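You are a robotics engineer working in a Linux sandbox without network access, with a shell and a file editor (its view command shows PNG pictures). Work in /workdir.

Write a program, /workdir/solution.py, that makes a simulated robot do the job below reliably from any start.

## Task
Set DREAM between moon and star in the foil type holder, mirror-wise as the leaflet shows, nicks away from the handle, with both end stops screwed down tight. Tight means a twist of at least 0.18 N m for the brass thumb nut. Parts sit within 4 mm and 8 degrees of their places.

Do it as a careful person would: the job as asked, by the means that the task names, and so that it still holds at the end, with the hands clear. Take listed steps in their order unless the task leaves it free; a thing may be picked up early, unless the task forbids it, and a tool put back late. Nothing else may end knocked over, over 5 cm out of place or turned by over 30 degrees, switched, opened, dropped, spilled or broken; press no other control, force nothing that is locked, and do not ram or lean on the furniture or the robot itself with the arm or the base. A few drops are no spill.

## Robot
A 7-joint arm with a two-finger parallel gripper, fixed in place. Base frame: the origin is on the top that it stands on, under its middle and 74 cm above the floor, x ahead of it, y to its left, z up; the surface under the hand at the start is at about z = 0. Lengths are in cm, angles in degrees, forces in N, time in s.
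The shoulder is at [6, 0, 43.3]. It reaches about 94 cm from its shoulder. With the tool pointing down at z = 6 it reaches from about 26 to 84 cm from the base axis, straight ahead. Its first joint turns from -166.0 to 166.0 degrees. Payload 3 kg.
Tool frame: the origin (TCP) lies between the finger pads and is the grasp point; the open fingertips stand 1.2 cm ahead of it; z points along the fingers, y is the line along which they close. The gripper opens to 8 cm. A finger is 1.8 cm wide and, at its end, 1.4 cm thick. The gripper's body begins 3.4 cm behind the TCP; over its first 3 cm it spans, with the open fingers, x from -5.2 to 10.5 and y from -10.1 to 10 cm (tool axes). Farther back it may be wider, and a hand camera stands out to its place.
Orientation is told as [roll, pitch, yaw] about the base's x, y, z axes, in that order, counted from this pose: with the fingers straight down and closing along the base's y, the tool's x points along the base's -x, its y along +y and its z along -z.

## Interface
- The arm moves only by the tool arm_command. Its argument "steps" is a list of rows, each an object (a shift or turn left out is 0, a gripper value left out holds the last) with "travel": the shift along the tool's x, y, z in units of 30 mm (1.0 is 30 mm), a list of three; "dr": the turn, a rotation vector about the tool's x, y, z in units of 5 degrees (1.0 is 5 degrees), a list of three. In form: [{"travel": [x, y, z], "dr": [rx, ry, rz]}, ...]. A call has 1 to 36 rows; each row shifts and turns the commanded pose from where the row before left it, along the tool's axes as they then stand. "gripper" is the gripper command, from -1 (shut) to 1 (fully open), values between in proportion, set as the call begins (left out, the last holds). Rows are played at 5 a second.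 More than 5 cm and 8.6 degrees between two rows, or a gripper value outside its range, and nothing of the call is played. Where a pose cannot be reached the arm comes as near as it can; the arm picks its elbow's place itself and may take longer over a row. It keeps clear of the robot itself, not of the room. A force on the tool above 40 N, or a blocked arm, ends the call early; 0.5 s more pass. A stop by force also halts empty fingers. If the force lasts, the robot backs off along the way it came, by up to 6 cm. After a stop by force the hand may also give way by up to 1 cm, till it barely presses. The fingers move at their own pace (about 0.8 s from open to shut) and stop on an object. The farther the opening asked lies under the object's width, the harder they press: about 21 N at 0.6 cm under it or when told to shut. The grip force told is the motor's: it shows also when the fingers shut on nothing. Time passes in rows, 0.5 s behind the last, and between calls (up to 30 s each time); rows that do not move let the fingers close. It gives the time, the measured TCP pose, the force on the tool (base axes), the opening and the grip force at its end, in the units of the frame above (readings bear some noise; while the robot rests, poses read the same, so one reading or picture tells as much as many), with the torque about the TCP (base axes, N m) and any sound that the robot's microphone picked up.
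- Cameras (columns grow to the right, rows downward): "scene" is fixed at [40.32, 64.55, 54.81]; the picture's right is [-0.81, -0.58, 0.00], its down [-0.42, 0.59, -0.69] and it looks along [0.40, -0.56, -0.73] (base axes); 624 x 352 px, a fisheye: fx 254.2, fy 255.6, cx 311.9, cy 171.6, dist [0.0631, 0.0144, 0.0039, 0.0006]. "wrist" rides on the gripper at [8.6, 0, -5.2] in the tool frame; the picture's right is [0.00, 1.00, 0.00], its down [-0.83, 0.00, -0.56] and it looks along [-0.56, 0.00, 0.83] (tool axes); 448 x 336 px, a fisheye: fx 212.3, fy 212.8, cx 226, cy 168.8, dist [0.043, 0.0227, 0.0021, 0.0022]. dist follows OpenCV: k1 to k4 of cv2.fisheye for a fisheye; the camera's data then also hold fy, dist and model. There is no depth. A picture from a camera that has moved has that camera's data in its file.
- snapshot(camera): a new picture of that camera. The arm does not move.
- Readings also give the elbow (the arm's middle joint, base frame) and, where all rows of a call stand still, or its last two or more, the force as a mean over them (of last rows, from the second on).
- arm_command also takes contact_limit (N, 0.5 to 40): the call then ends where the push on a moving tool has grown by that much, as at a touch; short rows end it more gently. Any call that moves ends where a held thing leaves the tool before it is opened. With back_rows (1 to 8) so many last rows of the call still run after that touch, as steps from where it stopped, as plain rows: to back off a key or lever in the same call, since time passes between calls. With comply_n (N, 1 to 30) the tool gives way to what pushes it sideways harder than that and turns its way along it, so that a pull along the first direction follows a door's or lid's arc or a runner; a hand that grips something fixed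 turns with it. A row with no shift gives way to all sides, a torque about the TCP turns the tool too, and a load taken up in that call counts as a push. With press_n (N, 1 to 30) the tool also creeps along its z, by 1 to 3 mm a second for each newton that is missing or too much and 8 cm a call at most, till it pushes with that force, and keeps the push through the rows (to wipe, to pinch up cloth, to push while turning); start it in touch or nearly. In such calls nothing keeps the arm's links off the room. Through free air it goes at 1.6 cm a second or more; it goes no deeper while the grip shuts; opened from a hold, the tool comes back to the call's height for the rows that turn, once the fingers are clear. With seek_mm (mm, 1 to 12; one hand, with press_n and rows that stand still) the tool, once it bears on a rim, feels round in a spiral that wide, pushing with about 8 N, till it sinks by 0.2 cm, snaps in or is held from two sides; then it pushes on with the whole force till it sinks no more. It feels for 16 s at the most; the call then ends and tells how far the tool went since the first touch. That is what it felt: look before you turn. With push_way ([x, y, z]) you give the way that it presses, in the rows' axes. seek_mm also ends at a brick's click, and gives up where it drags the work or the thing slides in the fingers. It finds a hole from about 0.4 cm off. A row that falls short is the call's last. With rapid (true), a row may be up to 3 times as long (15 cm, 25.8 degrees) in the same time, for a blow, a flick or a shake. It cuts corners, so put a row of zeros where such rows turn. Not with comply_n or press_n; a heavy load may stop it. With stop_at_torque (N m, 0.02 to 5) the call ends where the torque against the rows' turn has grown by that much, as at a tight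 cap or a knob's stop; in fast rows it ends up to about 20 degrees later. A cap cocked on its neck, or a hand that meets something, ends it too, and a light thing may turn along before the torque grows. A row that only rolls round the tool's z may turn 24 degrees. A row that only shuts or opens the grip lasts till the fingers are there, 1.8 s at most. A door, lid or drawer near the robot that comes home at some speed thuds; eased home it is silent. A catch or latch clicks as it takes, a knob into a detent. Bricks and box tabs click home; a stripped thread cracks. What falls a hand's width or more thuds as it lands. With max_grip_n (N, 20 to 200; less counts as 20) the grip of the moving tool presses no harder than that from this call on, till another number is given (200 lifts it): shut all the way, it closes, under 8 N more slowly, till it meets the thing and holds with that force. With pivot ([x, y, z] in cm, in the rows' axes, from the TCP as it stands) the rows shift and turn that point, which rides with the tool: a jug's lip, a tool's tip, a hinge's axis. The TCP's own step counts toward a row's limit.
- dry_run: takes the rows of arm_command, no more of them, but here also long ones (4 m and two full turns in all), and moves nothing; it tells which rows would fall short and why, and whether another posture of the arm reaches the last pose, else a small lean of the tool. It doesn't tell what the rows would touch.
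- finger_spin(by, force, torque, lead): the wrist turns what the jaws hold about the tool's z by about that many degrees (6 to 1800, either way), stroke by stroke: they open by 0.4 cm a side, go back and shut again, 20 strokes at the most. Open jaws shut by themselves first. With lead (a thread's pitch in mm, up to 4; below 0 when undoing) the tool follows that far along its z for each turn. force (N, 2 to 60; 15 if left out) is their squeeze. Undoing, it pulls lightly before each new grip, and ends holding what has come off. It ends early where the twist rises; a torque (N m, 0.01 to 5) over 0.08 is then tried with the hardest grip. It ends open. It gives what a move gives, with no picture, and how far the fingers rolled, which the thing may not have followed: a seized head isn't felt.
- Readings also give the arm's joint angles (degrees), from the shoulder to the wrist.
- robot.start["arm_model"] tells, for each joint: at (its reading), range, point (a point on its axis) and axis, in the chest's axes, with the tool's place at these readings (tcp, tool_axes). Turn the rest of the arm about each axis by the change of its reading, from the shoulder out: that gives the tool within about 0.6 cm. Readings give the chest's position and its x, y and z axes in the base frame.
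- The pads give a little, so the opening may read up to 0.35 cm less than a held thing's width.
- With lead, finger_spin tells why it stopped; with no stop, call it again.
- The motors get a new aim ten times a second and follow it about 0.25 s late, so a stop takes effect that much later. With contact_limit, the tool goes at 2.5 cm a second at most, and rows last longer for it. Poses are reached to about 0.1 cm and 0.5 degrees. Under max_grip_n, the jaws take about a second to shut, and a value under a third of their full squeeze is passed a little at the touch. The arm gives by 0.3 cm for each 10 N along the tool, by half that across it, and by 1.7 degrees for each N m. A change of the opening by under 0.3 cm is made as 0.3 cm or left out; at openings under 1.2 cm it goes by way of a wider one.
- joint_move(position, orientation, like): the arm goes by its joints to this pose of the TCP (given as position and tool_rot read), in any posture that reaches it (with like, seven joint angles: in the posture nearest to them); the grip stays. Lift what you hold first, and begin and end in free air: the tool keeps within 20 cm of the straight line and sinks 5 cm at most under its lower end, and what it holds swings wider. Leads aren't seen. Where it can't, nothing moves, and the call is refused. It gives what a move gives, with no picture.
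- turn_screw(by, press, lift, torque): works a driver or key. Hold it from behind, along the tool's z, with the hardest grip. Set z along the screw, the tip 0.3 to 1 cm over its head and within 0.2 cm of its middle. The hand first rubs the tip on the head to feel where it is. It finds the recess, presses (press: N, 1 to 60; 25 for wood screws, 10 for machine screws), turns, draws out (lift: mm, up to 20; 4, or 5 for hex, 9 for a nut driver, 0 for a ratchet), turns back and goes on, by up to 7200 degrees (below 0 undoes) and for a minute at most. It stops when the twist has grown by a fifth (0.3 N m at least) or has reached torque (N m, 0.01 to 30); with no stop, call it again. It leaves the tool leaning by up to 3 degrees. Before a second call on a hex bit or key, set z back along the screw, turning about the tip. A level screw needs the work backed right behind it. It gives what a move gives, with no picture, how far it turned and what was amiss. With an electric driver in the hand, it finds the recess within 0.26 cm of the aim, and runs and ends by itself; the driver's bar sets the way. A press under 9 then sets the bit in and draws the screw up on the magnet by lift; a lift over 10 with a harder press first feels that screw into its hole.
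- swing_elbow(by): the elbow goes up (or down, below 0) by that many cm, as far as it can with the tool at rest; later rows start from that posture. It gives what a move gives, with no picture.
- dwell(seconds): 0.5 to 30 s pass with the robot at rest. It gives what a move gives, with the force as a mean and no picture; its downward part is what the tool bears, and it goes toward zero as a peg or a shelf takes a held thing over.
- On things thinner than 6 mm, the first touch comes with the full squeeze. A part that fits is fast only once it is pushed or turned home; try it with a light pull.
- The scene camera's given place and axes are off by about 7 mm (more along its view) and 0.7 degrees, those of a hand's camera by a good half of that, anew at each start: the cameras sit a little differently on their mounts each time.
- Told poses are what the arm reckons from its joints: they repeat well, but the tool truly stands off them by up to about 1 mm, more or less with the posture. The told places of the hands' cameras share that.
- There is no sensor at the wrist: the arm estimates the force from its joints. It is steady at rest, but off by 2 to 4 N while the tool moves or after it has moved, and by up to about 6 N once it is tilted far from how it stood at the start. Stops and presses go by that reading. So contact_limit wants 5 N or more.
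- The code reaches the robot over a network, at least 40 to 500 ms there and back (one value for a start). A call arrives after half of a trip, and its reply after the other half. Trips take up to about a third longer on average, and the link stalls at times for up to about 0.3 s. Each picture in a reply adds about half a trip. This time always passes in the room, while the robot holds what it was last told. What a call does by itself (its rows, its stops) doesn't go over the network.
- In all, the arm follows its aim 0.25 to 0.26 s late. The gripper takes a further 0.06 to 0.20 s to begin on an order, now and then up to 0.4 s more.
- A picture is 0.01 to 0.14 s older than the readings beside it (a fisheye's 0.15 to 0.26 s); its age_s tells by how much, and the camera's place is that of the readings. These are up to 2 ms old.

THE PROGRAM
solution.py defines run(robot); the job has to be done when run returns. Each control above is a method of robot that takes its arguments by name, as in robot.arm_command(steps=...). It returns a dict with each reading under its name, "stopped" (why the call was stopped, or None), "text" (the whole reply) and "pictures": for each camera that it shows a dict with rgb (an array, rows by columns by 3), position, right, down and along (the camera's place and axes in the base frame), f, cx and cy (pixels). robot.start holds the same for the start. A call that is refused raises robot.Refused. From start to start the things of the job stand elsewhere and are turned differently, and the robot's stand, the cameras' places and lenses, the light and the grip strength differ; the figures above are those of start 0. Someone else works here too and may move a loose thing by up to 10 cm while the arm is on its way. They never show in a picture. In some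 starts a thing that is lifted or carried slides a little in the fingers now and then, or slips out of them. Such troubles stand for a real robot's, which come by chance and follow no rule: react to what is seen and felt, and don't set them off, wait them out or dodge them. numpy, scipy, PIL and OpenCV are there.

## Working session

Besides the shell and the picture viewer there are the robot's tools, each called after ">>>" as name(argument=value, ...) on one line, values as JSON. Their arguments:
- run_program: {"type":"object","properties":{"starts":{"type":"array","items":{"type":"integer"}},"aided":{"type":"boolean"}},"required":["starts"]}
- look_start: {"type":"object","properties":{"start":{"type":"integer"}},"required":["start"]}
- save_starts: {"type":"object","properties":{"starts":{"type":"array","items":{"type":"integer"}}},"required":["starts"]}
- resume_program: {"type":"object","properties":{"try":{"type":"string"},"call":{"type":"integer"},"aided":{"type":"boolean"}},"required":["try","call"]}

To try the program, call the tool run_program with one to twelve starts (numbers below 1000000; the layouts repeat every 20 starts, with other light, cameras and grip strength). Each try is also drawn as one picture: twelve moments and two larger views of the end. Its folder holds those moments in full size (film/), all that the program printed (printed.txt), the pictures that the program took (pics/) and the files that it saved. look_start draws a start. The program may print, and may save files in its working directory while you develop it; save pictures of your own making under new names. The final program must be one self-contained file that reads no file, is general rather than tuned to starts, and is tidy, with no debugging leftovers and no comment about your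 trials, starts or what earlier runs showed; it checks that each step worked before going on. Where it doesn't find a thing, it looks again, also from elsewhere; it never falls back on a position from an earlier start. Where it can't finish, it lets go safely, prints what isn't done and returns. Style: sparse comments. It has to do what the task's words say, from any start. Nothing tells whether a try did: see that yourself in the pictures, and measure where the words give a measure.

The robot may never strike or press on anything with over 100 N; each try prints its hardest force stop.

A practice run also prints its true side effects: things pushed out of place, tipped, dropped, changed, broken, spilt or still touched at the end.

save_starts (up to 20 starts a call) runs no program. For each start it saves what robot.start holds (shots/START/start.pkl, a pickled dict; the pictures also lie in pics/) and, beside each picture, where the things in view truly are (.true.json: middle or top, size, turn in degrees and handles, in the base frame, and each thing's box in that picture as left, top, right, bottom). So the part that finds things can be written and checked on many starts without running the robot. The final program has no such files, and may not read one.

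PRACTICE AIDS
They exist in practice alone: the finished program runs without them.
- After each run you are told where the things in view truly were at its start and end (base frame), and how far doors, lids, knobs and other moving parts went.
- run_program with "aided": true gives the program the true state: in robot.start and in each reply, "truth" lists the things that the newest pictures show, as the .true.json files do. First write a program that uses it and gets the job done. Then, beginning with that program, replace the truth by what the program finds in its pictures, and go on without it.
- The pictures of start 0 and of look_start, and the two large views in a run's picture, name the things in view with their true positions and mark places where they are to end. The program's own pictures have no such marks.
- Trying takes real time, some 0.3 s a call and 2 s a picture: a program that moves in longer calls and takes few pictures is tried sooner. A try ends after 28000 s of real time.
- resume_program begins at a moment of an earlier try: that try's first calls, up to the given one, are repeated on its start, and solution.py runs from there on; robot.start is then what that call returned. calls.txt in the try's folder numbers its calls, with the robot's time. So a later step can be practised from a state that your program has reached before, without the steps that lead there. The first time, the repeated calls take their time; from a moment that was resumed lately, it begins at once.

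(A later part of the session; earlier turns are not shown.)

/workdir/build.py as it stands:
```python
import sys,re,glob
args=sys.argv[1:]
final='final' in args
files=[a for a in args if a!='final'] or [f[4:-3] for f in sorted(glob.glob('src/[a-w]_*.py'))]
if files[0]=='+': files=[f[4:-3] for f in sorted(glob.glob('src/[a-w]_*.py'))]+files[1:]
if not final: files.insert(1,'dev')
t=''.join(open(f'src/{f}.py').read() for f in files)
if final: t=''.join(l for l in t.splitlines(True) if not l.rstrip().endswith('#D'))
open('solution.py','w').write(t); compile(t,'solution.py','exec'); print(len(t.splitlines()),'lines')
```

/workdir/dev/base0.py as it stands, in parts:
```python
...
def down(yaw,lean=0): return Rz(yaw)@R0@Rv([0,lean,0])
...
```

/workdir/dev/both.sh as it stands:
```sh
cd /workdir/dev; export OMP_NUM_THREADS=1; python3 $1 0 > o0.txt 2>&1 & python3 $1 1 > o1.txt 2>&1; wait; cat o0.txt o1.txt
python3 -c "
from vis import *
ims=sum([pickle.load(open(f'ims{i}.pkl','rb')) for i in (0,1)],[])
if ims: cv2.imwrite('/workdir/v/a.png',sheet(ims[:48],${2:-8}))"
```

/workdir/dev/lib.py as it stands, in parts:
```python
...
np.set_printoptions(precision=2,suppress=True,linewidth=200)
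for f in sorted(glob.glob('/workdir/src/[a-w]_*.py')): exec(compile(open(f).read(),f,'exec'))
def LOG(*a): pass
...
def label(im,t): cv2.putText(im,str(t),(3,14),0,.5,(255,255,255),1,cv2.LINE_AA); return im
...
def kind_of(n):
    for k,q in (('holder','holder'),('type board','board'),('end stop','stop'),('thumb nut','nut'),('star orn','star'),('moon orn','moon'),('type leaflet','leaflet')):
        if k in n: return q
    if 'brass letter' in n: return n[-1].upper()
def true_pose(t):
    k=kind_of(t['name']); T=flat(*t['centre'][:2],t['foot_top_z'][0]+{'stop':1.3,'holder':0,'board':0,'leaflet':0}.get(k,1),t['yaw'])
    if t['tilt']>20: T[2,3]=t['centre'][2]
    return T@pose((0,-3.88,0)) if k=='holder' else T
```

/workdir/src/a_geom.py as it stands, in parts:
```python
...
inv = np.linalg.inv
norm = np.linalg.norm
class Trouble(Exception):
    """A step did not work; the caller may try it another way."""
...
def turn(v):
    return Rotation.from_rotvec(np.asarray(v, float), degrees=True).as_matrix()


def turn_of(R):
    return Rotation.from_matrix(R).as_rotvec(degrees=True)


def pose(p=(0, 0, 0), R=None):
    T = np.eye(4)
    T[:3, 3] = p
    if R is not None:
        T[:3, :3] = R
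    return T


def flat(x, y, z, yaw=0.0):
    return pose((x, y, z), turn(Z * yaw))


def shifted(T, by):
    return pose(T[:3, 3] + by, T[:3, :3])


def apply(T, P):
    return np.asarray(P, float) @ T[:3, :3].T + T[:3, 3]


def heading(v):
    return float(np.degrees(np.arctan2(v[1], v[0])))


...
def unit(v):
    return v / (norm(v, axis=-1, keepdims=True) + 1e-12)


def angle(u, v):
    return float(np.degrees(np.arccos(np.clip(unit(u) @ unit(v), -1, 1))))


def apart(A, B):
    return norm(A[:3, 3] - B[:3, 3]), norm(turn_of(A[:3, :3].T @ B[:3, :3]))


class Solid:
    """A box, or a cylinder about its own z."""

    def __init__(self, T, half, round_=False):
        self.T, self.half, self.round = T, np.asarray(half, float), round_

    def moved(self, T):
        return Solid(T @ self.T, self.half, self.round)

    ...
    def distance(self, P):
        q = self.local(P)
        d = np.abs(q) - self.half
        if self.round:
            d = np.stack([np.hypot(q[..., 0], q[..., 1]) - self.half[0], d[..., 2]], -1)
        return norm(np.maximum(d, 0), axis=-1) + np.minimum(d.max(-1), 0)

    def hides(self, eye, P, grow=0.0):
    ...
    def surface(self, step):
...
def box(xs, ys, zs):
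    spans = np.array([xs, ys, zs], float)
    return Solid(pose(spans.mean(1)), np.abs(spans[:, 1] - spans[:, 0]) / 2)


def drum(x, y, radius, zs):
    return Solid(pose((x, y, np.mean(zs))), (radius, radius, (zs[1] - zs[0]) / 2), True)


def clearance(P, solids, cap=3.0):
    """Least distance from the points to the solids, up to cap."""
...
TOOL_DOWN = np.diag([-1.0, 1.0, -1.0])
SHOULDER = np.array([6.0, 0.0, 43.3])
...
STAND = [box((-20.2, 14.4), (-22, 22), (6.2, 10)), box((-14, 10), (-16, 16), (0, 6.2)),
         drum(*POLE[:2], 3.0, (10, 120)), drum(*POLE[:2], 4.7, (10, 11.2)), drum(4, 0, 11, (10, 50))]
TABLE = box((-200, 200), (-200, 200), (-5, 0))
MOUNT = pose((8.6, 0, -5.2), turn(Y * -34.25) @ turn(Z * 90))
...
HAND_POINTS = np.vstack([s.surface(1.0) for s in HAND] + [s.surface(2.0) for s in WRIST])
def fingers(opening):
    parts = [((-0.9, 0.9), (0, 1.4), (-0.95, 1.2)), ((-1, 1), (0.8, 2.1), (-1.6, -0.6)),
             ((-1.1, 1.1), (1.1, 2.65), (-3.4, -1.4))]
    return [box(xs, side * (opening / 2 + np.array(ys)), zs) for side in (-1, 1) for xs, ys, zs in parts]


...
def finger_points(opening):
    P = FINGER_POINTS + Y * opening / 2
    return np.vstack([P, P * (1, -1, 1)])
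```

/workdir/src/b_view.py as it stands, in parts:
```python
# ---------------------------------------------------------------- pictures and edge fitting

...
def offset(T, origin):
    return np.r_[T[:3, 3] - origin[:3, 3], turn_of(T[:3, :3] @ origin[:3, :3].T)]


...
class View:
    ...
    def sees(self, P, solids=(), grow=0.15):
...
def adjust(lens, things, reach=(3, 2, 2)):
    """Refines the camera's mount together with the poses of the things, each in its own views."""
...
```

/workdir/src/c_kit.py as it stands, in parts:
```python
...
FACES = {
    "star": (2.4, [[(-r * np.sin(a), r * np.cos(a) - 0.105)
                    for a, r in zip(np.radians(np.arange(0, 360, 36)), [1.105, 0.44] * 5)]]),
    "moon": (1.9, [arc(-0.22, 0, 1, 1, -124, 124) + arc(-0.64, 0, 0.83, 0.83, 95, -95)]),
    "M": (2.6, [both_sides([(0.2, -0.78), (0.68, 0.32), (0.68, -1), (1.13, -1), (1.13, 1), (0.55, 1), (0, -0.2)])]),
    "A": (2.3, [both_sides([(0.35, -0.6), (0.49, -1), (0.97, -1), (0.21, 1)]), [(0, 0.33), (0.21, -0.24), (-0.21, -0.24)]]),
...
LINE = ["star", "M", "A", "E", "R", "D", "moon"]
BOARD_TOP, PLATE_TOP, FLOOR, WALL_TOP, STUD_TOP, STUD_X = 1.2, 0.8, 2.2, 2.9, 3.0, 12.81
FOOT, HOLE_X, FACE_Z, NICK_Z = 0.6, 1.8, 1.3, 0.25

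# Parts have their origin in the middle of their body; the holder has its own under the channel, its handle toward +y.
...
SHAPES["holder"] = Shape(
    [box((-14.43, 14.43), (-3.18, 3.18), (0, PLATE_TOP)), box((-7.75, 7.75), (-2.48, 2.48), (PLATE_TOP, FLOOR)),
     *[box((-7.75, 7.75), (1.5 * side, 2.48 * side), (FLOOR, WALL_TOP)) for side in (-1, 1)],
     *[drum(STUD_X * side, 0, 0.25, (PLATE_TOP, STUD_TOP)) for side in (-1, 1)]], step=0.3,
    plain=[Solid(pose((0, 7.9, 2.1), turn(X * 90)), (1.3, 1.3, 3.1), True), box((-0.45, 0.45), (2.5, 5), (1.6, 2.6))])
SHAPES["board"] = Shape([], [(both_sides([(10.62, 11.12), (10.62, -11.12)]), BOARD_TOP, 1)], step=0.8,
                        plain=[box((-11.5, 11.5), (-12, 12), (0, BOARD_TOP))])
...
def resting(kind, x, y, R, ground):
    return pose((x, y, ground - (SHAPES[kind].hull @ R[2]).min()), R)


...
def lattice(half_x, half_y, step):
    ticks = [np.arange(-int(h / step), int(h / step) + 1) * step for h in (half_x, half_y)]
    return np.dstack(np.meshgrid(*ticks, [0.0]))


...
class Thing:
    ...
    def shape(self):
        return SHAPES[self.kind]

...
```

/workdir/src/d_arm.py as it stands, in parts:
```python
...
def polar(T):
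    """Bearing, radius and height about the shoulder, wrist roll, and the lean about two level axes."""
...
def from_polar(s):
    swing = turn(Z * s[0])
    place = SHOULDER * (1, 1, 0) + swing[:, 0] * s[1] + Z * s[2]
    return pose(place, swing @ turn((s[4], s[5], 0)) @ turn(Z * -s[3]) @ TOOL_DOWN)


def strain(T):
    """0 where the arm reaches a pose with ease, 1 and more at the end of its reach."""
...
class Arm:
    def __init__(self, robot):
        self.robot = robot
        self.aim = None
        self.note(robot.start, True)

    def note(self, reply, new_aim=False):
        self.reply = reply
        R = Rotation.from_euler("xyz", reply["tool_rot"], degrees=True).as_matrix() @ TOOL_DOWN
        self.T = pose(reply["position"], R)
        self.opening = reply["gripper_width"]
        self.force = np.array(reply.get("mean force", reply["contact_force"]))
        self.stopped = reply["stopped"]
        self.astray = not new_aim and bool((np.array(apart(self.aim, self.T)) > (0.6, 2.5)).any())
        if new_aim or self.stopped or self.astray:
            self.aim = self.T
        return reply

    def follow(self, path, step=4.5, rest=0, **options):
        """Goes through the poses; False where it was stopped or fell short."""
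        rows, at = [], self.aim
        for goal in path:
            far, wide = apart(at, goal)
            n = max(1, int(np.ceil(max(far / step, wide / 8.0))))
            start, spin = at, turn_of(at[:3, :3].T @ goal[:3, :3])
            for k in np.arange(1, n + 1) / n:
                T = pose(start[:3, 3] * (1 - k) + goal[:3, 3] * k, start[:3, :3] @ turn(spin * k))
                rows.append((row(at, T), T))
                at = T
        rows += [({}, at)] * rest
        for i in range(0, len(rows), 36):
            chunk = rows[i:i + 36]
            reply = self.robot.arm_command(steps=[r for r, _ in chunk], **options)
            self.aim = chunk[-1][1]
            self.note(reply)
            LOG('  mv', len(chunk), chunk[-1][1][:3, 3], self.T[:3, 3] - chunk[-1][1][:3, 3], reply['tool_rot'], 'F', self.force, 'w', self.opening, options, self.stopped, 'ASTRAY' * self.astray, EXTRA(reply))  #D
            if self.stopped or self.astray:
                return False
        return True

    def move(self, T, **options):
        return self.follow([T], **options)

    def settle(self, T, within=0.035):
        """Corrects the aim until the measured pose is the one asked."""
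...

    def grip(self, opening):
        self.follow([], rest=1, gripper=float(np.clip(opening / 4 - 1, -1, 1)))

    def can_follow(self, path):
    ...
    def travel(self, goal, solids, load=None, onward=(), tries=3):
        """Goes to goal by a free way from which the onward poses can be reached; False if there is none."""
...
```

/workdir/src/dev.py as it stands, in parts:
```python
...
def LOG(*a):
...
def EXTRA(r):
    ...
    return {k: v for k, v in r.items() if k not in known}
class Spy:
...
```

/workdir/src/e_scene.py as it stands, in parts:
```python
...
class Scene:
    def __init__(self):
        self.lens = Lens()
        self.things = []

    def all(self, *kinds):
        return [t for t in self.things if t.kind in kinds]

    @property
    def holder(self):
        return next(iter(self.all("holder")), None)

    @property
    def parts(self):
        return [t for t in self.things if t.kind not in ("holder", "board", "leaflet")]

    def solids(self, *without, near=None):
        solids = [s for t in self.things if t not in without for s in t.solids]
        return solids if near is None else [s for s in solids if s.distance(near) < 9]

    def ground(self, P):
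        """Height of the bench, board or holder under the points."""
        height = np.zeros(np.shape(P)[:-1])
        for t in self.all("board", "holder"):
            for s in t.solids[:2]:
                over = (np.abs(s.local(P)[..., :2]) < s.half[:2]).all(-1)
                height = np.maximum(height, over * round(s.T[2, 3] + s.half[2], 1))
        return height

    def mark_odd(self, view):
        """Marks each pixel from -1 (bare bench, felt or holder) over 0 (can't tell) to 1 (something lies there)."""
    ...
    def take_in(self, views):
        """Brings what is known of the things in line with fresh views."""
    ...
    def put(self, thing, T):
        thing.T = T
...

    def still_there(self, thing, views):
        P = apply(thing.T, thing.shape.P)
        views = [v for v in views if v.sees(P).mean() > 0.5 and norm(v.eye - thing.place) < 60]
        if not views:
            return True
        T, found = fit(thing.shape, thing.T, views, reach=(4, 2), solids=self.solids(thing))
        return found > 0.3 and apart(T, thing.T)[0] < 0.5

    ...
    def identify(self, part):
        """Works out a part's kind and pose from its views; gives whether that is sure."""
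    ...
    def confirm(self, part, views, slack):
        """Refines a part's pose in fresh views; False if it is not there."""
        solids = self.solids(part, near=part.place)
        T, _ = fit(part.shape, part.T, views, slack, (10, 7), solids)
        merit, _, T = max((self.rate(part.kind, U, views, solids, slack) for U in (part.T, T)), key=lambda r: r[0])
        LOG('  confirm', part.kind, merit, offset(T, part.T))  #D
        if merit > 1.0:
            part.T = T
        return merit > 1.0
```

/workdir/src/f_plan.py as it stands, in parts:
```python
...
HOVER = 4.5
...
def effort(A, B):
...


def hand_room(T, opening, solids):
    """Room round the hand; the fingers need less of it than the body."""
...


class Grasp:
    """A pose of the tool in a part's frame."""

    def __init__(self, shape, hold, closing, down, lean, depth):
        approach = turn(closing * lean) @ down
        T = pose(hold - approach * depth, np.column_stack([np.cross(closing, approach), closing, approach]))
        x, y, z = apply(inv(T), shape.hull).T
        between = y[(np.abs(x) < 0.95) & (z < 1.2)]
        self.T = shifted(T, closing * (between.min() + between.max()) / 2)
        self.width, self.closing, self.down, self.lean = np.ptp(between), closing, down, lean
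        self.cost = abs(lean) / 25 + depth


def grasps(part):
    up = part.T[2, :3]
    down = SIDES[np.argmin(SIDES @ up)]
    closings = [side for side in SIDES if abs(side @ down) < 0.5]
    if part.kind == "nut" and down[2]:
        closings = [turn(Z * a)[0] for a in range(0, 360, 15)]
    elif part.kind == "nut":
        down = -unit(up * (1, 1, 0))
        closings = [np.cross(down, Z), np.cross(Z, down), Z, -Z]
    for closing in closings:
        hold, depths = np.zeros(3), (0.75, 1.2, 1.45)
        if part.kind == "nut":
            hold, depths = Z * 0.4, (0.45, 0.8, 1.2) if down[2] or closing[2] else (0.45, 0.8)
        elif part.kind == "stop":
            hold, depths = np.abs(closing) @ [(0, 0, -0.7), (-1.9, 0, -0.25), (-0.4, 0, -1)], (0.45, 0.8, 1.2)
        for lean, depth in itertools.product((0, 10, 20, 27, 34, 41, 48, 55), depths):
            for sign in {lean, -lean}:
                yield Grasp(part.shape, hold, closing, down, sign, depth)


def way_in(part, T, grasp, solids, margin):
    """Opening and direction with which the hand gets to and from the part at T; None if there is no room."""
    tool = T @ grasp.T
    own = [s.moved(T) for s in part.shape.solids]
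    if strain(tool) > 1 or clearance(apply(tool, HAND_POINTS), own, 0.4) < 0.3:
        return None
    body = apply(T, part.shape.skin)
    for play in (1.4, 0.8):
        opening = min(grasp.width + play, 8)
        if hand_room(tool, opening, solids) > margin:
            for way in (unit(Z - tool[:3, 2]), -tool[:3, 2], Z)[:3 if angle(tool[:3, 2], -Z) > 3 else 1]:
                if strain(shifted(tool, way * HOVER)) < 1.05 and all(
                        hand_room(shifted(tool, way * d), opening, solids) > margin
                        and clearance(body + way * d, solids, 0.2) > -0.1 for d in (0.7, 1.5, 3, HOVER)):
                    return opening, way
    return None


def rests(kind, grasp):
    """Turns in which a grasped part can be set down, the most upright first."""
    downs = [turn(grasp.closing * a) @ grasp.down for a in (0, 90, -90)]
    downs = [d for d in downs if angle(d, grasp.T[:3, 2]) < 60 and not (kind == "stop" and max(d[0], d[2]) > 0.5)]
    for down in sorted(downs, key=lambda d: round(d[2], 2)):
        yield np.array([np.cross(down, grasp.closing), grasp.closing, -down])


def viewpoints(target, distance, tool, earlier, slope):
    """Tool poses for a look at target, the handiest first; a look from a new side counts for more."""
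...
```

```bash
cd /workdir && grep -v '  mv ' runs/010_start2/log.txt | cut -c1-330; cat runs/010_start2/printed.txt
```

```text
0|1 {'name': 'brass thumb nut', 'centre': [20.3, 26.1, 2.7], 'size': [2.6, 2.6, 2.0], 'yaw': 79.0, 'tilt': 0, 'foot_top_z': [1.7, 3.7]}
0|1 open 175.20 tq [0.38,-0.06,-0.04] F [0.4,-1.9,-0.5] w 3.87 0.10 [20.25,26.08,3.53]
0|1 open+5 170.30 tq [0.29,-0.1,-0.11] F [0.45,-1.57,1.05] w 3.87 0.00 [20.24,26.08,3.51]
0|1 open-5 175.20 tq [0.28,-0.05,0.09] F [0.28,-1.67,0.81] w 3.87 0.10 [20.26,26.07,3.5]
0|1 open+3 172.30 tq [0.15,-0.2,-0.02] F [-0.03,-1.01,0.71] w 3.87 0.00 [20.25,26.06,3.49]
0|1 shut 172.40 tq [0.3,-0.17,-0.09] F [0.6,-3.44,1.97] w 2.53 39.40 [20.24,26.02,3.48]
0|1 T 169.20 tq [-0.12,-0.08,-0.03] F [-0.46,-1.33,0.3] w 2.54 39.30 [20.2,26.03,3.48]
0|1 T 166.20 tq [-0.03,-0.18,-0.02] F [-0.41,-1.0,1.22] w 2.53 39.50 [20.21,26.04,3.49]
0|1 T 163.30 tq [-0.03,-0.24,-0.07] F [-0.17,-1.33,3.52] w 2.52 38.90 [20.2,26.05,3.49]
0|1 T 160.10 tq [0.53,0.0,0.14] F [-0.12,-2.83,2.36] w 2.51 38.80 [20.2,26.06,3.49]
0|1 T 157.70 tq [-0.05,-0.14,-0.27] F [0.47,-2.42,2.6] w 2.49 38.90 [20.19,26.07,3.49]
0|1 T 157.60 tq [-0.1,-0.17,-0.28] F [0.24,-2.04,3.41] w 2.49 38.70 [20.19,26.07,3.49]
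0|1 T 157.60 tq [-0.16,-0.09,-0.2] F [0.34,-1.76,3.07] w 2.49 39.10 [20.19,26.07,3.48]
0|1 T 157.60 tq [0.14,-0.08,-0.08] F [0.05,-1.67,2.96] w 2.48 38.80 [20.18,26.07,3.48]
0|1 T 157.60 tq [0.34,-0.12,-0.18] F [-0.07,-1.59,3.0] w 2.48 38.60 [20.18,26.08,3.48]
0|1 T 157.60 tq [0.25,-0.1,-0.17] F [-0.3,-1.49,3.07] w 2.48 38.40 [20.18,26.08,3.48]
0|1 T 157.70 tq [0.43,0.04,-0.24] F [-0.2,-1.3,3.17] w 2.48 38.30 [20.18,26.08,3.48]
0|1 T 157.70 tq [-0.15,0.1,-0.19] F [-0.27,-0.93,3.01] w 2.48 38.60 [20.17,26.08,3.47]
0|1 T 157.70 tq [0.29,-0.09,-0.04] F [-0.76,-0.99,3.18] w 2.48 39.50 [20.17,26.08,3.47]
0|1 T 157.70 tq [0.12,-0.19,-0.19] F [-0.81,-0.36,3.13] w 2.48 39.30 [20.17,26.08,3.47]
0|1 open 157.70 tq [0.3,-0.1,0.03] F [1.26,-1.13,-0.05] w 3.28 0.00 [20.19,26.08,3.56]
0|1 {'name': 'brass thumb nut', 'centre': [20.3, 26.1, 2.7], 'size': [2.6, 2.6, 2.0], 'yaw': 81.0, 'tilt': 0, 'foot_top_z': [1.7, 3.7]}
0|1 back -151.10 tq [0.16,-0.21,-0.01] F [0.38,-1.36,0.95] w 3.28 0.10 [20.22,26.05,3.51]
0|1 shut -151.00 tq [0.4,0.14,0.04] F [3.11,-5.42,2.49] w 2.47 38.50 [20.28,25.93,3.5]
0|1 T -160.80 tq [-0.16,-0.3,0.23] F [2.41,-4.73,1.05] w 2.50 39.60 [20.32,25.97,3.5]
0|1 T -170.80 tq [0.15,-0.17,0.08] F [1.88,-6.84,1.9] w 2.48 38.70 [20.31,25.99,3.47]
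0|1 T 179.50 tq [0.48,0.02,0.17] F [3.39,-5.95,1.97] w 2.47 39.10 [20.21,26.02,3.49]
0|1 T 169.30 tq [-0.01,-0.04,0.2] F [-0.16,-0.86,0.7] w 2.51 39.30 [20.16,26.07,3.49]
0|1 T 159.00 tq [-0.04,-0.11,0.21] F [-0.85,-1.01,1.93] w 2.53 39.00 [20.19,26.09,3.5]
0|1 open 158.90 tq [0.04,-0.2,-0.01] F [-0.29,-1.05,0.93] w 3.33 0.00 [20.19,26.09,3.5]
0|1 back -149.80 tq [0.21,-0.03,0.0] F [0.9,-0.88,1.18] w 3.33 0.00 [20.22,26.08,3.54]
0|1 shut -150.60 tq [0.5,0.3,-0.19] F [3.71,-6.05,2.42] w 2.48 38.90 [20.25,25.95,3.53]
0|1 T -159.70 tq [0.24,-0.09,0.18] F [2.33,-5.72,2.53] w 2.47 39.10 [20.27,25.98,3.52]
0|1 T -169.60 tq [0.34,0.06,0.45] F [2.69,-6.17,1.3] w 2.50 39.60 [20.26,26.0,3.51]
0|1 T 179.90 tq [0.5,0.04,-0.03] F [2.59,-5.95,2.02] w 2.46 38.40 [20.21,26.0,3.51]
0|1 T 170.50 tq [-0.06,0.08,0.28] F [1.23,-1.65,2.51] w 2.49 39.00 [20.22,26.02,3.5]
0|1 T 160.00 tq [0.0,-0.02,0.19] F [0.23,-1.26,1.72] w 2.54 39.00 [20.2,26.06,3.48]
0|1 open 159.90 tq [0.28,-0.09,0.09] F [0.55,-1.43,0.5] w 3.34 0.00 [20.2,26.06,3.47]
0|1 {'name': 'brass thumb nut', 'centre': [20.3, 26.1, 2.7], 'size': [2.6, 2.6, 2.0], 'yaw': 69.0, 'tilt': 0, 'foot_top_z': [1.7, 3.7]}
```

```bash
cd /workdir && cat > src/x_nut.py <<'E'


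def run(robot):
    arm = Arm(robot)
    def rd(tag, n=12):
        first = arm.reply
        tq = []
        for _ in range(n):
            arm.follow([], rest=1); tq.append(arm.reply['torque'][2])
        r = arm.reply
        y = [(t['yaw'], t['centre'][2]) for t in robot.snapshot(camera='wrist')['truth'] if 'nut' in t['name'] and t['centre'][0] > 40]
        LOG(tag, r['tool_rot'][2], 'tq %.3f +- %.3f' % (np.mean(tq), np.std(tq)), 'F', arm.force, 'w', arm.opening, r['grip_force'], y, first['stopped'], {k: v for k, v in EXTRA(first).items() if k != 'stops so far'})
    def roll(a, step=3.0, rest=1, **k):
        n = int(np.ceil(abs(a) / step))
        arm.follow([arm.aim @ flat(0, 0, 0, a * (i + 1) / n) for i in range(n)], rest=rest, **k)
    T = flat(45.85, 26.05, 3.5, 167) @ pose(R=TOOL_DOWN)
    arm.move(T, rest=2); arm.settle(T); rd('open')
    for g in (None, 30, 45, 70, 120, 199, 200):
        arm.follow([], rest=8, gripper=-1.0, **({'max_grip_n': g} if g else {}))
        rd(f'shut {g}', 1)
        roll(12); rd('T12'); roll(38); rd('T50')
        arm.grip(3.3); rd('open', 8)
        roll(-50, 8)
E
python3 build.py a_geom d_arm x_nut
```

```text
371 lines
```

>>> resume_program(try="009_start2", call=174, aided=true)

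```text
start 2: the program ran to its end; ended at 1060 s after 311 calls; force stops 0; side effects: none; picture: runs/011_start2/film.png
truly, at the start (base frame, cm): foil type holder middle [33.0, 30.0, 1.7], turned 0.0 degrees; star ornament middle [70.5, 15.5, 1.2], turned 172.0 degrees; brass letter m middle [-1.2, 32.8, 2.4], turned 176.0 degrees; brass letter a middle [62.7, 21.0, 2.4], turned -1.0 degrees; brass letter e middle [5.8, 32.0, 2.4], turned -1.0 degrees; brass letter r middle [-5.4, 26.6, 2.4], turned -13.0 degrees; brass letter d middle [72.6, 28.6, 2.4], turned -79.0 degrees; moon ornament middle [1.5, 25.8, 2.4], turned 80.0 degrees; black end stop middle [-3.1, 39.8, 2.5], turned 86.0 degrees; black end stop middle [64.5, 35.7, 2.5], turned 80.0 degrees; brass thumb nut middle [-9.5, 42.0, 1.0], turned 93.0 degrees; brass thumb nut middle [63.2, 47.6, 1.0], turned 126.0 degrees; brass letter p middle [69.7, 21.6, 2.4], turned 2.0 degrees; brass letter l middle [65.6, 28.0, 2.4], turned -172.0 degrees; second type board middle [69.0, 29.1, 0.6], turned 5.0 degrees
truly, at the end (base frame, cm): foil type holder middle [33.0, 30.0, 1.7], turned 0.0 degrees; star ornament middle [70.5, 15.5, 1.2], turned 172.0 degrees; brass letter m middle [-1.2, 32.8, 2.4], turned 176.0 degrees; brass letter a middle [62.7, 21.0, 2.4], turned -1.0 degrees; brass letter e middle [5.8, 32.0, 2.4], turned -1.0 degrees; brass letter r middle [-5.4, 26.6, 2.4], turned -13.0 degrees; brass letter d middle [72.6, 28.6, 2.4], turned -79.0 degrees; moon ornament middle [1.5, 25.8, 2.4], turned 80.0 degrees; black end stop middle [22.1, 26.2, 2.3], turned 180.0 degrees; black end stop middle [44.0, 26.2, 2.3], turned 0.0 degrees; brass thumb nut middle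 [20.3, 26.1, 2.7], turned 80.0 degrees; brass thumb nut middle [45.8, 26.1, 2.7], turned 170.0 degrees; brass letter l middle [65.6, 28.0, 2.4], turned -172.0 degrees; second type board middle [69.0, 29.1, 0.6], turned 5.0 degrees; brass letter p middle [69.7, 21.6, 2.4], turned 2.0 degrees; foil type leaflet middle [38.2, 56.6, 13.3], turned -1.0 degrees
```

```bash
cd /workdir && grep -v '  mv ' runs/011_start2/log.txt | cut -c1-230; cat runs/011_start2/printed.txt
```

```text
0|1 open 167.00 tq 0.109 +- 0.003 F [-0.6,-0.48,0.87] w 3.86 0.20 [(-173.0, 2.7)]
0|1 shut None 167.10 tq -0.040 +- 0.000 F [-1.22,-3.82,1.53] w 2.50 38.80 [(-173.0, 2.7)]
0|1 T12 155.30 tq 0.155 +- 0.086 F [0.28,-4.75,2.64] w 2.53 39.20 [(-180.0, 2.7)]
0|1 T50 117.30 tq 0.082 +- 0.078 F [-3.41,-3.11,2.86] w 2.50 38.90 [(178.0, 2.7)]
0|1 open 117.30 tq 0.001 +- 0.003 F [0.73,-1.83,1.81] w 3.30 0.00 [(178.0, 2.7)]
0|1 shut 30 167.00 tq -0.120 +- 0.000 F [1.81,-4.43,1.14] w 2.48 26.80 [(178.0, 2.7)]
0|1 T12 155.50 tq 0.152 +- 0.060 F [0.37,-3.94,0.94] w 2.53 28.20 [(178.0, 2.7)]
0|1 T50 117.40 tq 0.009 +- 0.046 F [-2.88,-1.74,2.47] w 2.52 28.20 [(177.0, 2.7)]
0|1 open 117.40 tq 0.062 +- 0.004 F [0.59,-0.09,1.38] w 3.32 0.00 [(177.0, 2.7)]
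0|1 shut 45 166.80 tq 0.080 +- 0.000 F [-0.96,-5.07,1.51] w 2.46 38.80 [(178.0, 2.7)]
0|1 T12 155.50 tq 0.176 +- 0.113 F [0.64,-5.59,1.44] w 2.50 38.60 [(177.0, 2.7)]
0|1 T50 117.40 tq 0.112 +- 0.073 F [-1.74,-4.17,1.29] w 2.50 38.80 [(176.0, 2.7)]
0|1 open 117.30 tq -0.031 +- 0.003 F [0.46,-1.24,1.07] w 3.30 0.10 [(176.0, 2.7)]
0|1 shut 70 167.10 tq 0.000 +- 0.000 F [-0.76,-5.2,1.65] w 2.47 38.60 [(176.0, 2.7)]
0|1 T12 155.50 tq 0.231 +- 0.058 F [-1.8,-3.1,1.76] w 2.50 39.30 [(175.0, 2.7)]
0|1 T50 117.50 tq 0.165 +- 0.085 F [-2.67,-2.42,1.12] w 2.50 39.10 [(174.0, 2.7)]
0|1 open 117.50 tq 0.029 +- 0.003 F [-0.48,0.16,1.28] w 3.30 0.10 [(174.0, 2.7)]
0|1 shut 120 167.20 tq -0.080 +- 0.000 F [-0.32,-5.52,1.23] w 2.48 39.00 [(175.0, 2.7)]
0|1 T12 155.80 tq 0.054 +- 0.062 F [0.38,-6.95,1.72] w 2.48 38.90 [(174.0, 2.7)]
0|1 T50 117.40 tq 0.132 +- 0.062 F [-4.12,-0.32,0.46] w 2.49 38.60 [(173.0, 2.7)]
0|1 open 117.40 tq 0.019 +- 0.003 F [-0.01,-0.93,1.09] w 3.29 0.10 [(173.0, 2.7)]
0|1 shut 199 167.00 tq -0.020 +- 0.000 F [0.18,-5.74,0.92] w 2.49 39.50 [(173.0, 2.7)]
0|1 T12 155.80 tq 0.233 +- 0.102 F [-1.58,-4.88,1.26] w 2.47 38.80 [(172.0, 2.7)]
0|1 T50 117.50 tq 0.089 +- 0.065 F [-3.67,-1.18,1.7] w 2.49 38.70 [(171.0, 2.7)]
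0|1 open 117.50 tq -0.050 +- 0.005 F [-0.49,-1.94,1.51] w 3.29 0.00 [(171.0, 2.7)]
0|1 shut 200 167.00 tq -0.190 +- 0.000 F [-1.83,-5.55,0.3] w 2.50 39.50 [(171.0, 2.7)]
0|1 T12 155.40 tq 0.080 +- 0.077 F [-2.25,-4.9,0.75] w 2.47 39.10 [(171.0, 2.7)]
0|2 T50 117.70 tq 0.162 +- 0.132 F [-1.26,-0.42,1.85] w 2.48 39.30 [(170.0, 2.7)]
0|2 open 117.20 tq 0.071 +- 0.003 F [-0.43,-1.34,1.21] w 3.28 0.10 [(170.0, 2.7)]
```

```bash
cd /workdir && cat > src/x_nut.py <<'E'


def run(robot):
    arm = Arm(robot)
    def rd(tag):
        r = arm.reply
        y = [t['yaw'] % 360 for t in robot.snapshot(camera='wrist')['truth'] if 'nut' in t['name'] and t['centre'][0] > 40]
        LOG(tag, r['tool_rot'][2], 'tq', r['torque'][2], 'F', arm.force, y, (r['stopped'] or '')[:110], {k: v for k, v in EXTRA(r).items() if k != 'stops so far'})
    def roll(a, step=3.0, rest=0, **k):
        n = int(np.ceil(abs(a) / step))
        return arm.follow([arm.aim @ flat(0, 0, 0, a * (i + 1) / n) for i in range(n)], rest=rest, **k)
    T = flat(45.85, 25.97, 3.5, 150) @ pose(R=TOOL_DOWN)
    arm.move(T, rest=2); arm.settle(T); rd('open')
    for q in (0.1, 0.15, 0.2, 0.25, 0.3, 0.4, 0.5, 0.7, 1.0):
        arm.grip(0)
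        roll(-60, 6); roll(12); a = arm.reply['tool_rot'][2]
        rd('  loose')
        roll(70, 2, stop_at_torque=q); rd(f'q {q}')
        arm.grip(3.3); arm.move(T)
    arm.grip(0); roll(-40, 6)
    o = []
    for i in range(22):
        roll(2.5); o.append(arm.reply['torque'][2])
    LOG(o); rd('end')
    for q in (0.1, 0.18, 0.25, 0.35, 0.5):
        arm.grip(3.3); arm.move(T); arm.grip(0); roll(-50, 6); arm.grip(3.3); arm.move(T)
        arm.note(robot.finger_spin(by=200, torque=q, lead=2.0), True); rd(f'spin {q}')
E
python3 build.py a_geom d_arm x_nut
```

```text
375 lines
```

>>> resume_program(try="009_start2", call=174, aided=true)

```text
start 2: the program ran to its end; ended at 1107 s after 142 calls; force stops 0; side effects: none; picture: runs/012_start2/film.png
truly, at the start (base frame, cm): foil type holder middle [33.0, 30.0, 1.7], turned 0.0 degrees; star ornament middle [70.5, 15.5, 1.2], turned 172.0 degrees; brass letter m middle [-1.2, 32.8, 2.4], turned 176.0 degrees; brass letter a middle [62.7, 21.0, 2.4], turned -1.0 degrees; brass letter e middle [5.8, 32.0, 2.4], turned -1.0 degrees; brass letter r middle [-5.4, 26.6, 2.4], turned -13.0 degrees; brass letter d middle [72.6, 28.6, 2.4], turned -79.0 degrees; moon ornament middle [1.5, 25.8, 2.4], turned 80.0 degrees; black end stop middle [-3.1, 39.8, 2.5], turned 86.0 degrees; black end stop middle [64.5, 35.7, 2.5], turned 80.0 degrees; brass thumb nut middle [-9.5, 42.0, 1.0], turned 93.0 degrees; brass thumb nut middle [63.2, 47.6, 1.0], turned 126.0 degrees; brass letter p middle [69.7, 21.6, 2.4], turned 2.0 degrees; brass letter l middle [65.6, 28.0, 2.4], turned -172.0 degrees; second type board middle [69.0, 29.1, 0.6], turned 5.0 degrees
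truly, at the end (base frame, cm): foil type holder middle [33.0, 30.0, 1.7], turned 0.0 degrees; star ornament middle [70.5, 15.5, 1.2], turned 172.0 degrees; brass letter m middle [-1.2, 32.8, 2.4], turned 176.0 degrees; brass letter a middle [62.7, 21.0, 2.4], turned -1.0 degrees; brass letter e middle [5.8, 32.0, 2.4], turned -1.0 degrees; brass letter r middle [-5.4, 26.6, 2.4], turned -13.0 degrees; brass letter d middle [72.6, 28.6, 2.4], turned -79.0 degrees; moon ornament middle [1.5, 25.8, 2.4], turned 80.0 degrees; black end stop middle [22.1, 26.2, 2.3], turned 180.0 degrees; black end stop middle [44.0, 26.1, 2.3], turned 0.0 degrees; brass thumb nut middle [20.3, 26.1, 2.7], turned 80.0 degrees; brass thumb nut middle [45.8, 26.0, 2.7], turned 178.0 degrees; brass letter l middle [65.6, 28.0, 2.4], turned -172.0 degrees; second type board middle [69.0, 29.1, 0.6], turned 5.0 degrees; brass letter p middle [69.7, 21.6, 2.4], turned 2.0 degrees; foil type leaflet middle [38.2, 56.6, 13.3], turned -1.0 degrees
```

```bash
cd /workdir && grep -v '  mv ' runs/012_start2/log.txt | cut -c1-200; cat runs/012_start2/printed.txt
```

```text
0|0 open 149.90 tq 0.16 F [0.5,-0.6,0.1] [187.0]
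0|1   loose -162.10 tq 0.13 F [-2.9,-5.1,1.5] [235.0]
0|1 q 0.1 -177.70 tq 0.09 F [-1.5,-2.1,2.3] [220.0] stopped in row 10: the torque grew by the amount asked; the commanded pose is now the measured one {'stopped in row 10': 'the torque grew by the amo
0|1   loose -161.70 tq 0.01 F [-2.6,-7.2,2.8] [271.0]
0|1 q 0.15 147.30 tq 0.12 F [-1.2,-2.0,1.1] [220.0] stopped in row 26: the torque grew by the amount asked; the commanded pose is now the measured one {'stopped in row 26': 'the torque grew by the amo
0|1   loose -162.00 tq 0.13 F [-2.1,-3.9,0.9] [270.0]
0|1 q 0.2 128.10 tq 0.18 F [0.6,-4.3,1.6] [201.0]
0|1   loose -161.60 tq 0.02 F [-2.5,-5.6,3.6] [249.0]
0|1 q 0.25 144.10 tq 0.21 F [-0.7,-2.3,2.0] [194.0] stopped in row 28: the torque grew by the amount asked; the commanded pose is now the measured one {'stopped in row 28': 'the torque grew by the amo
0|1   loose -162.00 tq -0.01 F [-2.4,-3.3,0.5] [242.0]
0|1 q 0.3 150.00 tq 0.04 F [0.3,-3.3,0.5] [195.0] stopped in row 26: the torque grew by the amount asked; the commanded pose is now the measured one {'stopped in row 26': 'the torque grew by the amoun
0|1   loose -161.80 tq 0.01 F [-2.9,-4.8,2.7] [243.0]
0|1 q 0.4 140.30 tq -0.07 F [0.5,-1.4,0.1] [187.0] stopped in row 30: the torque grew by the amount asked; the commanded pose is now the measured one {'stopped in row 30': 'the torque grew by the amou
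0|1   loose -161.60 tq 0.17 F [-0.8,-4.0,3.1] [235.0]
0|1 q 0.5 129.70 tq 0.33 F [-0.9,-0.9,1.5] [179.0] stopped in row 35: the torque grew by the amount asked; the commanded pose is now the measured one {'stopped in row 35': 'the torque grew by the amou
0|1   loose -162.00 tq 0.14 F [-2.3,-5.2,1.1] [211.0]
0|1 q 0.7 129.00 tq 0.30 F [-0.7,-4.7,1.3] [178.0]
0|1   loose -161.70 tq 0.06 F [-1.4,-3.8,1.6] [211.0]
0|1 q 1.0 128.90 tq 0.34 F [-2.0,-4.6,0.4] [178.0]
0|1 [0.01, 0.22, 0.14, 0.08, 0.2, 0.06, 0.43, 0.43, 0.43, 0.37, 0.38, 0.46, 0.49, 0.43, 0.2, 0.38, 0.16, 0.12, 0.25, 0.16, 0.19, -0.09]
0|1 end 135.10 tq -0.09 F [-2.5,-4.1,3.8] [177.0]
0|1 spin 0.1 130.80 tq -0.09 F [1.32,-0.28,0.89] [199.0] the twist at the wrist rose to the torque asked for {'fingers rolled': 12.0, 'strokes': 2}
0|1 spin 0.18 -49.80 tq -0.01 F [-0.85,-1.14,2.06] [185.0] {'fingers rolled': 200.0, 'strokes': 2}
0|1 spin 0.25 -114.00 tq 0.09 F [0.16,-1.31,1.06] [186.0] {'fingers rolled': 200.0, 'strokes': 3}
0|1 spin 0.35 19.40 tq 0.06 F [0.98,0.0,1.45] [186.0] {'fingers rolled': 200.0, 'strokes': 3}
0|1 spin 0.5 -59.30 tq -0.11 F [-0.42,-0.12,0.58] [178.0] {'fingers rolled': 200.0, 'strokes': 5}
```

```bash
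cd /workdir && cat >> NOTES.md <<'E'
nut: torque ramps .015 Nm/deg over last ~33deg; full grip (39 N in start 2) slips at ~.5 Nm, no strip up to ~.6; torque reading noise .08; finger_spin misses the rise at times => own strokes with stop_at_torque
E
python3 - <<'E'
import re
def sub(f,a,b,n=1):
    t=open(f).read(); assert a in t,(f,a); open(f,'w').write(t.replace(a,b) if n==0 else t.replace(a,b,n))
f='src/c_kit.py'
sub(f,'''BOARD_TOP, PLATE_TOP, FLOOR, WALL_TOP, STUD_TOP, STUD_X = 1.2, 0.8, 2.2, 2.9, 3.0, 12.81
FOOT, HOLE_X, FACE_Z, NICK_Z = 0.6, 1.8, 1.3, 0.25
''','''BOARD_TOP, PLATE_TOP, FLOOR, WALL_TOP, STUD_TOP, STUD_X = 1.2, 1.0, 2.4, 3.1, 3.15, 12.81
FOOT, HOLE_X, FACE_Z, NICK_Z, CHAMFER, PITCH = 0.6, 1.8, 1.3, 0.25, 0.2, 0.24
LINE_END = STUD_X - HOLE_X - 3.2
''')
sub(f,'''    [box((-14.43, 14.43), (-3.18, 3.18), (0, PLATE_TOP)), box((-7.75, 7.75), (-2.48, 2.48), (PLATE_TOP, FLOOR)),
     *[box((-7.75, 7.75), (1.5 * side, 2.48 * side), (FLOOR, WALL_TOP)) for side in (-1, 1)],
     *[drum(STUD_X * side, 0, 0.25, (PLATE_TOP, STUD_TOP)) for side in (-1, 1)]], step=0.3,
    plain=[Solid(pose((0, 7.9, 2.1), turn(X * 90)), (1.3, 1.3, 3.1), True), box((-0.45, 0.45), (2.5, 5), (1.6, 2.6))])
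''','''    [box((-14.43, 14.43), (-3.18, 3.18), (0, PLATE_TOP - CHAMFER)),
     box((-7.75, 7.75), (-2.48, 2.48), (PLATE_TOP, FLOOR - CHAMFER)),
     *[box((-7.75, 7.75), (1.5 * side, 2.48 * side), (FLOOR - CHAMFER, WALL_TOP - CHAMFER)) for side in (-1, 1)],
     *[drum(STUD_X * side, 0, 0.25, (PLATE_TOP, STUD_TOP)) for side in (-1, 1)]], step=0.3,
    plain=[box((-14.2, 14.2), (-2.95, 2.95), (0.5, PLATE_TOP)), box((-7.5, 7.5), (-1.3, 1.3), (2, FLOOR)),
           *[box((-7.5, 7.5), (1.7 * side, 2.28 * side), (2, WALL_TOP)) for side in (-1, 1)],
           Solid(pose((0, 7.9, 2.1), turn(X * 90)), (1.3, 1.3, 3.1), True), box((-0.45, 0.45), (2.5, 5), (1.6, 2.6))])
''')
sub(f,'''    @property
    def solids(self):
        return [s.moved(self.T) for s in self.shape.solids]
''','''    @property
    def solids(self):
        return self.solids_at(self.T)

    def solids_at(self, T):
        return [s.moved(T) for s in self.shape.solids]
''')
f='src/a_geom.py'
sub(f,'''class Solid:''','''def between(A, B, share):
    spin = turn_of(A[:3, :3].T @ B[:3, :3])
    return pose(A[:3, 3] * (1 - share) + B[:3, 3] * share, A[:3, :3] @ turn(spin * share))


class Solid:''')
f='src/d_arm.py'
sub(f,'''            start, spin = at, turn_of(at[:3, :3].T @ goal[:3, :3])
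            for k in np.arange(1, n + 1) / n:
                T = pose(start[:3, 3] * (1 - k) + goal[:3, 3] * k, start[:3, :3] @ turn(spin * k))
                rows''','''            for T in [between(at, goal, (k + 1) / n) for k in range(n)]:
                rows''')
sub(f,"def follow(self, path, step=4.5, rest=0, **options):","def follow(self, path, step=4.5, twist=8.0, rest=0, **options):")
sub(f,"wide / 8.0)","wide / twist)")
sub(f,"'w', self.opening, options, self.stopped,","'w', self.opening, options, (self.stopped or '')[:70],")
sub(f,", EXTRA(reply))  #D",", {k: v for k, v in EXTRA(reply).items() if not k.startswith('stop')})  #D")
f='src/e_scene.py'
sub(f,'''        for t in self.all("board", "holder"):
            for s in t.solids[:2]:
''','''        for t in self.all("board", "holder"):
            for s in [s.moved(t.T) for s in t.shape.plain[:2]]:
''')
sub(f,'''        P = apply(thing.T, thing.shape.P)
        views = [v for v in views if v.sees(P).mean() > 0.5 and norm(v.eye - thing.place) < 60]
        if not views:
            return True
''','''        P = apply(thing.T, thing.shape.skin[::7])
        views = [v for v in views if v.sees(P).mean() > 0.6 and norm(v.eye - thing.place) < 50]
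        if len(views) < (4 if thing.kind == "leaflet" else 1):
            return True
''')
sub(f,'''        if merit > 1.0:
            part.T = T
        return merit > 1.0
''','''        dark_on_steel = part.kind == "stop" and self.holder.solids[0].distance(part.place) < 2
        there = merit > (0.55 if dark_on_steel else 1.0)
        if there:
            part.T = T
        return there
''')
f='src/f_plan.py'
sub(f,'''class Grasp:''','''def roll_range(place, solids):
    """The widest span of wrist rolls over which the upright hand has room at a place."""
    state, rolls = polar(pose(place, TOOL_DOWN)), np.arange(-175, 86, 10)
    runs, _ = ndimage.label([clearance(apply(from_polar(np.r_[state[:3], roll, 0, 0]), HAND_POINTS), solids, 1) > 0.8
                             for roll in rolls])
    span = rolls[runs == 1 + np.bincount(runs, minlength=2)[1:].argmax()]
    return (span[0], span[-1]) if len(span) else (0, 0)


def workable(H, solids, spare=0.0):
    """Whether the hand can fill the holder and turn its nuts with the holder at H."""
    def handy(T):
        return clearance(apply(T, HAND_POINTS), solids, 2) > 0.8 + spare and strain(T) < 0.7 - spare / 4

    if not all(any(handy(H @ flat(x, 0, 2.5, yaw) @ pose(R=TOOL_DOWN)) for yaw in (0, 180)) for x in (-9.1, 9.1, -5, 5, 0)):
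        return False
    studs = apply(H, [(-STUD_X, 0, 3.4), (STUD_X, 0, 3.4)])
    return all(strain(from_polar(np.r_[polar(pose(p, TOOL_DOWN))[:3], -45, 0, 0])) < 0.7 - spare / 4
               and np.ptp(roll_range(p, solids)) >= 80 + 25 * spare for p in studs)


class Grasp:''')
sub(f,'''        between = y[(np.abs(x) < 0.95) & (z < 1.2)]
        self.T = shifted(T, closing * (between.min() + between.max()) / 2)
        self.width, self.closing, self.down, self.lean = np.ptp(between), closing, down, lean
        self.cost = abs(lean) / 25 + depth
''','''        gripped = y[(np.abs(x) < 0.95) & (z < 1.2)]
        self.T = shifted(T, closing * (gripped.min() + gripped.max()) / 2)
        self.width, self.closing, self.down, self.lean = np.ptp(gripped), closing, down, lean
        self.skew = np.abs(closing).max() < 0.99 and not shape.solids[0].round
        self.cost = abs(lean) / 25 + depth + 5 * self.skew
''')
sub(f,'''        closings = [np.cross(down, Z), np.cross(Z, down), Z, -Z]
''','''        closings = [np.cross(down, Z), np.cross(Z, down), Z, -Z]
    elif part.kind != "stop":
        closings += [turn(down * skew) @ side for side in closings for skew in (15, 45, 75)]
''')
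sub(f,"    own = [s.moved(T) for s in part.shape.solids]\n    if strain(tool) > 1 or clearance(apply(tool, HAND_POINTS), own, 0.4) < 0.3:","    if strain(tool) > 1 or clearance(apply(tool, HAND_POINTS), part.solids_at(T), 0.4) < 0.3:")
E
cat > src/g_job.py <<'E'
# ---------------------------------------------------------------- looking with the hand camera

SHOWN = np.array([0.5, 0.5, 0.1, 0.1, 0.1, 5])


class Looker:
    def __init__(self, robot):
        self.robot, self.arm, self.scene = robot, Arm(robot), Scene()
        self.held = self.grasp = None
        self.missed = []

    def room(self, *without):
        beyond = [box((-150, 150), (12, 80), (0, 30)).moved(t.T) for t in self.scene.all("leaflet")]
        return STAND + [TABLE] + beyond + self.scene.solids(self.held, *without)

    def snap(self):
        picture = self.robot.snapshot(camera="wrist")["pictures"]["wrist"]
        view = View(picture, self.arm.T, self.arm.opening, self.scene.lens)
        view.scene = {t: t.solids for t in self.scene.things if t is not self.held}
        if self.held:
            view.load = self.held.solids_at(view.tool @ inv(self.grasp.T))
        if self.scene.holder:
            self.scene.mark_odd(view)
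        return view

    def go(self, T, onward=()):
        load = apply(inv(self.grasp.T), self.held.shape.skin) if self.held else None
        return self.arm.travel(T, self.room(), load, onward)

    def look_at(self, target, distance, earlier=(), slope=15):
        solids, tries = self.room(), 0
        screens = STAND + [s for t in self.scene.all("leaflet") for s in t.solids]
        for T in viewpoints(target, distance, self.arm.T, earlier, slope):
            eye = (T @ MOUNT)[:3, 3]
            if tries < 6 and not any(s.hides(eye, target[None], 0.8)[0] for s in screens) \
                    and clearance(apply(T, np.vstack([HAND_POINTS, finger_points(8)])), solids) > 1.8:
                if self.go(T):
                    return self.snap()
                tries += 1
        return None

    def two_looks(self, target, distance):
        views = []
        for _ in range(2):
            view = self.look_at(target, distance, views)
            views += [view] if view else []
        return views

    def pair_of_views(self):
        """A view from here and, where there is room, one from straight above the point under the fingers."""
        here, views = self.arm.aim, [self.snap()]
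        for back in (7, 4):
            aside = shifted(here, -back * unit(here[:3, 0] * (1, 1, 0)) + Z * 0.5)
            if hand_room(aside, self.arm.opening, self.room()) > 0.6 and self.arm.can_follow([aside]):
                self.arm.move(aside, rest=2)
                views.append(self.snap())
                self.arm.move(here)
                break
        return views

    def survey(self):
        arm = self.arm
        if not self.held:
            arm.grip(8)
        if not self.scene.things:
            arm.move(shifted(arm.T, Z * max(38 - arm.T[2, 3], 0)))
        solids = self.room() if self.scene.things else STAND + [box((-200, 200), (-200, 200), (0, 30))]
        inner = [(b, 34, 38, roll, 0) for b, roll in ((0, 0), (30, 0), (60, 0), (90, 0), (112, -25))]
        outer = [(b, 55, 35, 0, 18) for b in (105, 75, 45, 25, 8)]
        views = []
        for *state, lean in inner + outer:
            if arm.travel(from_polar(np.r_[state, 0, 0]) @ pose(R=turn(Y * lean)), solids):
                views.append(self.snap())
        if not views:
            raise Trouble("the arm cannot look round")
        self.scene.take_in(views)

    def look_round(self, place):
        if views := self.two_looks(np.r_[place[:2], 1.0], 28):
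            self.scene.take_in(views)

    def inspect(self, part):
        earlier = [v for v in part.views if norm(v.eye - part.place) < 27]
        view = self.look_at(part.place, 14 if earlier else 17, earlier, 42 if earlier else 18)
        part.looks += 1 if view else 3
        for other in self.scene.things[:] if view else []:
            if norm(view.eye - other.place) < 27 and view.sees(other.place[None] + Z)[0]:
                other.views.append(view)
                if other.kind in ("brass", "black"):
                    self.scene.identify(other)

    def inspect_all(self):
        while unknown := [p for p in self.scene.all("brass", "black") if p.looks < 5]:
            bearing = polar(self.arm.T)[0]
            self.inspect(min(unknown, key=lambda p: abs(polar(p.T)[0] - bearing)))

    def get_bearings(self):
        scene = self.scene
        if not scene.holder:
            self.survey()
        if not scene.holder:
            raise Trouble("the holder is not to be seen")
        for board in scene.all("board"):
            P = apply(board.T, lattice(10, 10, 2).reshape(-1, 3) + Z * 2)
            steep = [v.sees(P) & (unit(v.eye - P)[:, 2] > 0.65) for v in board.views]
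            if np.any(steep, 0).mean() < 0.8:
                self.look_round(board.place)
        self.inspect_all()
        scene.holder.views += self.two_looks(scene.holder.place, 19)
        known = [t for t in scene.things if t.kind not in ("brass", "black", "leaflet")]
        for view in {v for t in known for v in t.views}:
            view.scene = {t: t.solids for t in scene.things}
        adjust(scene.lens, known)
        LOG('mount', offset(scene.lens.fix, np.eye(4)), self.arm.reply['time_s'])  #D
        for t in scene.things: LOG('  thing', t.kind, t.T)  #D

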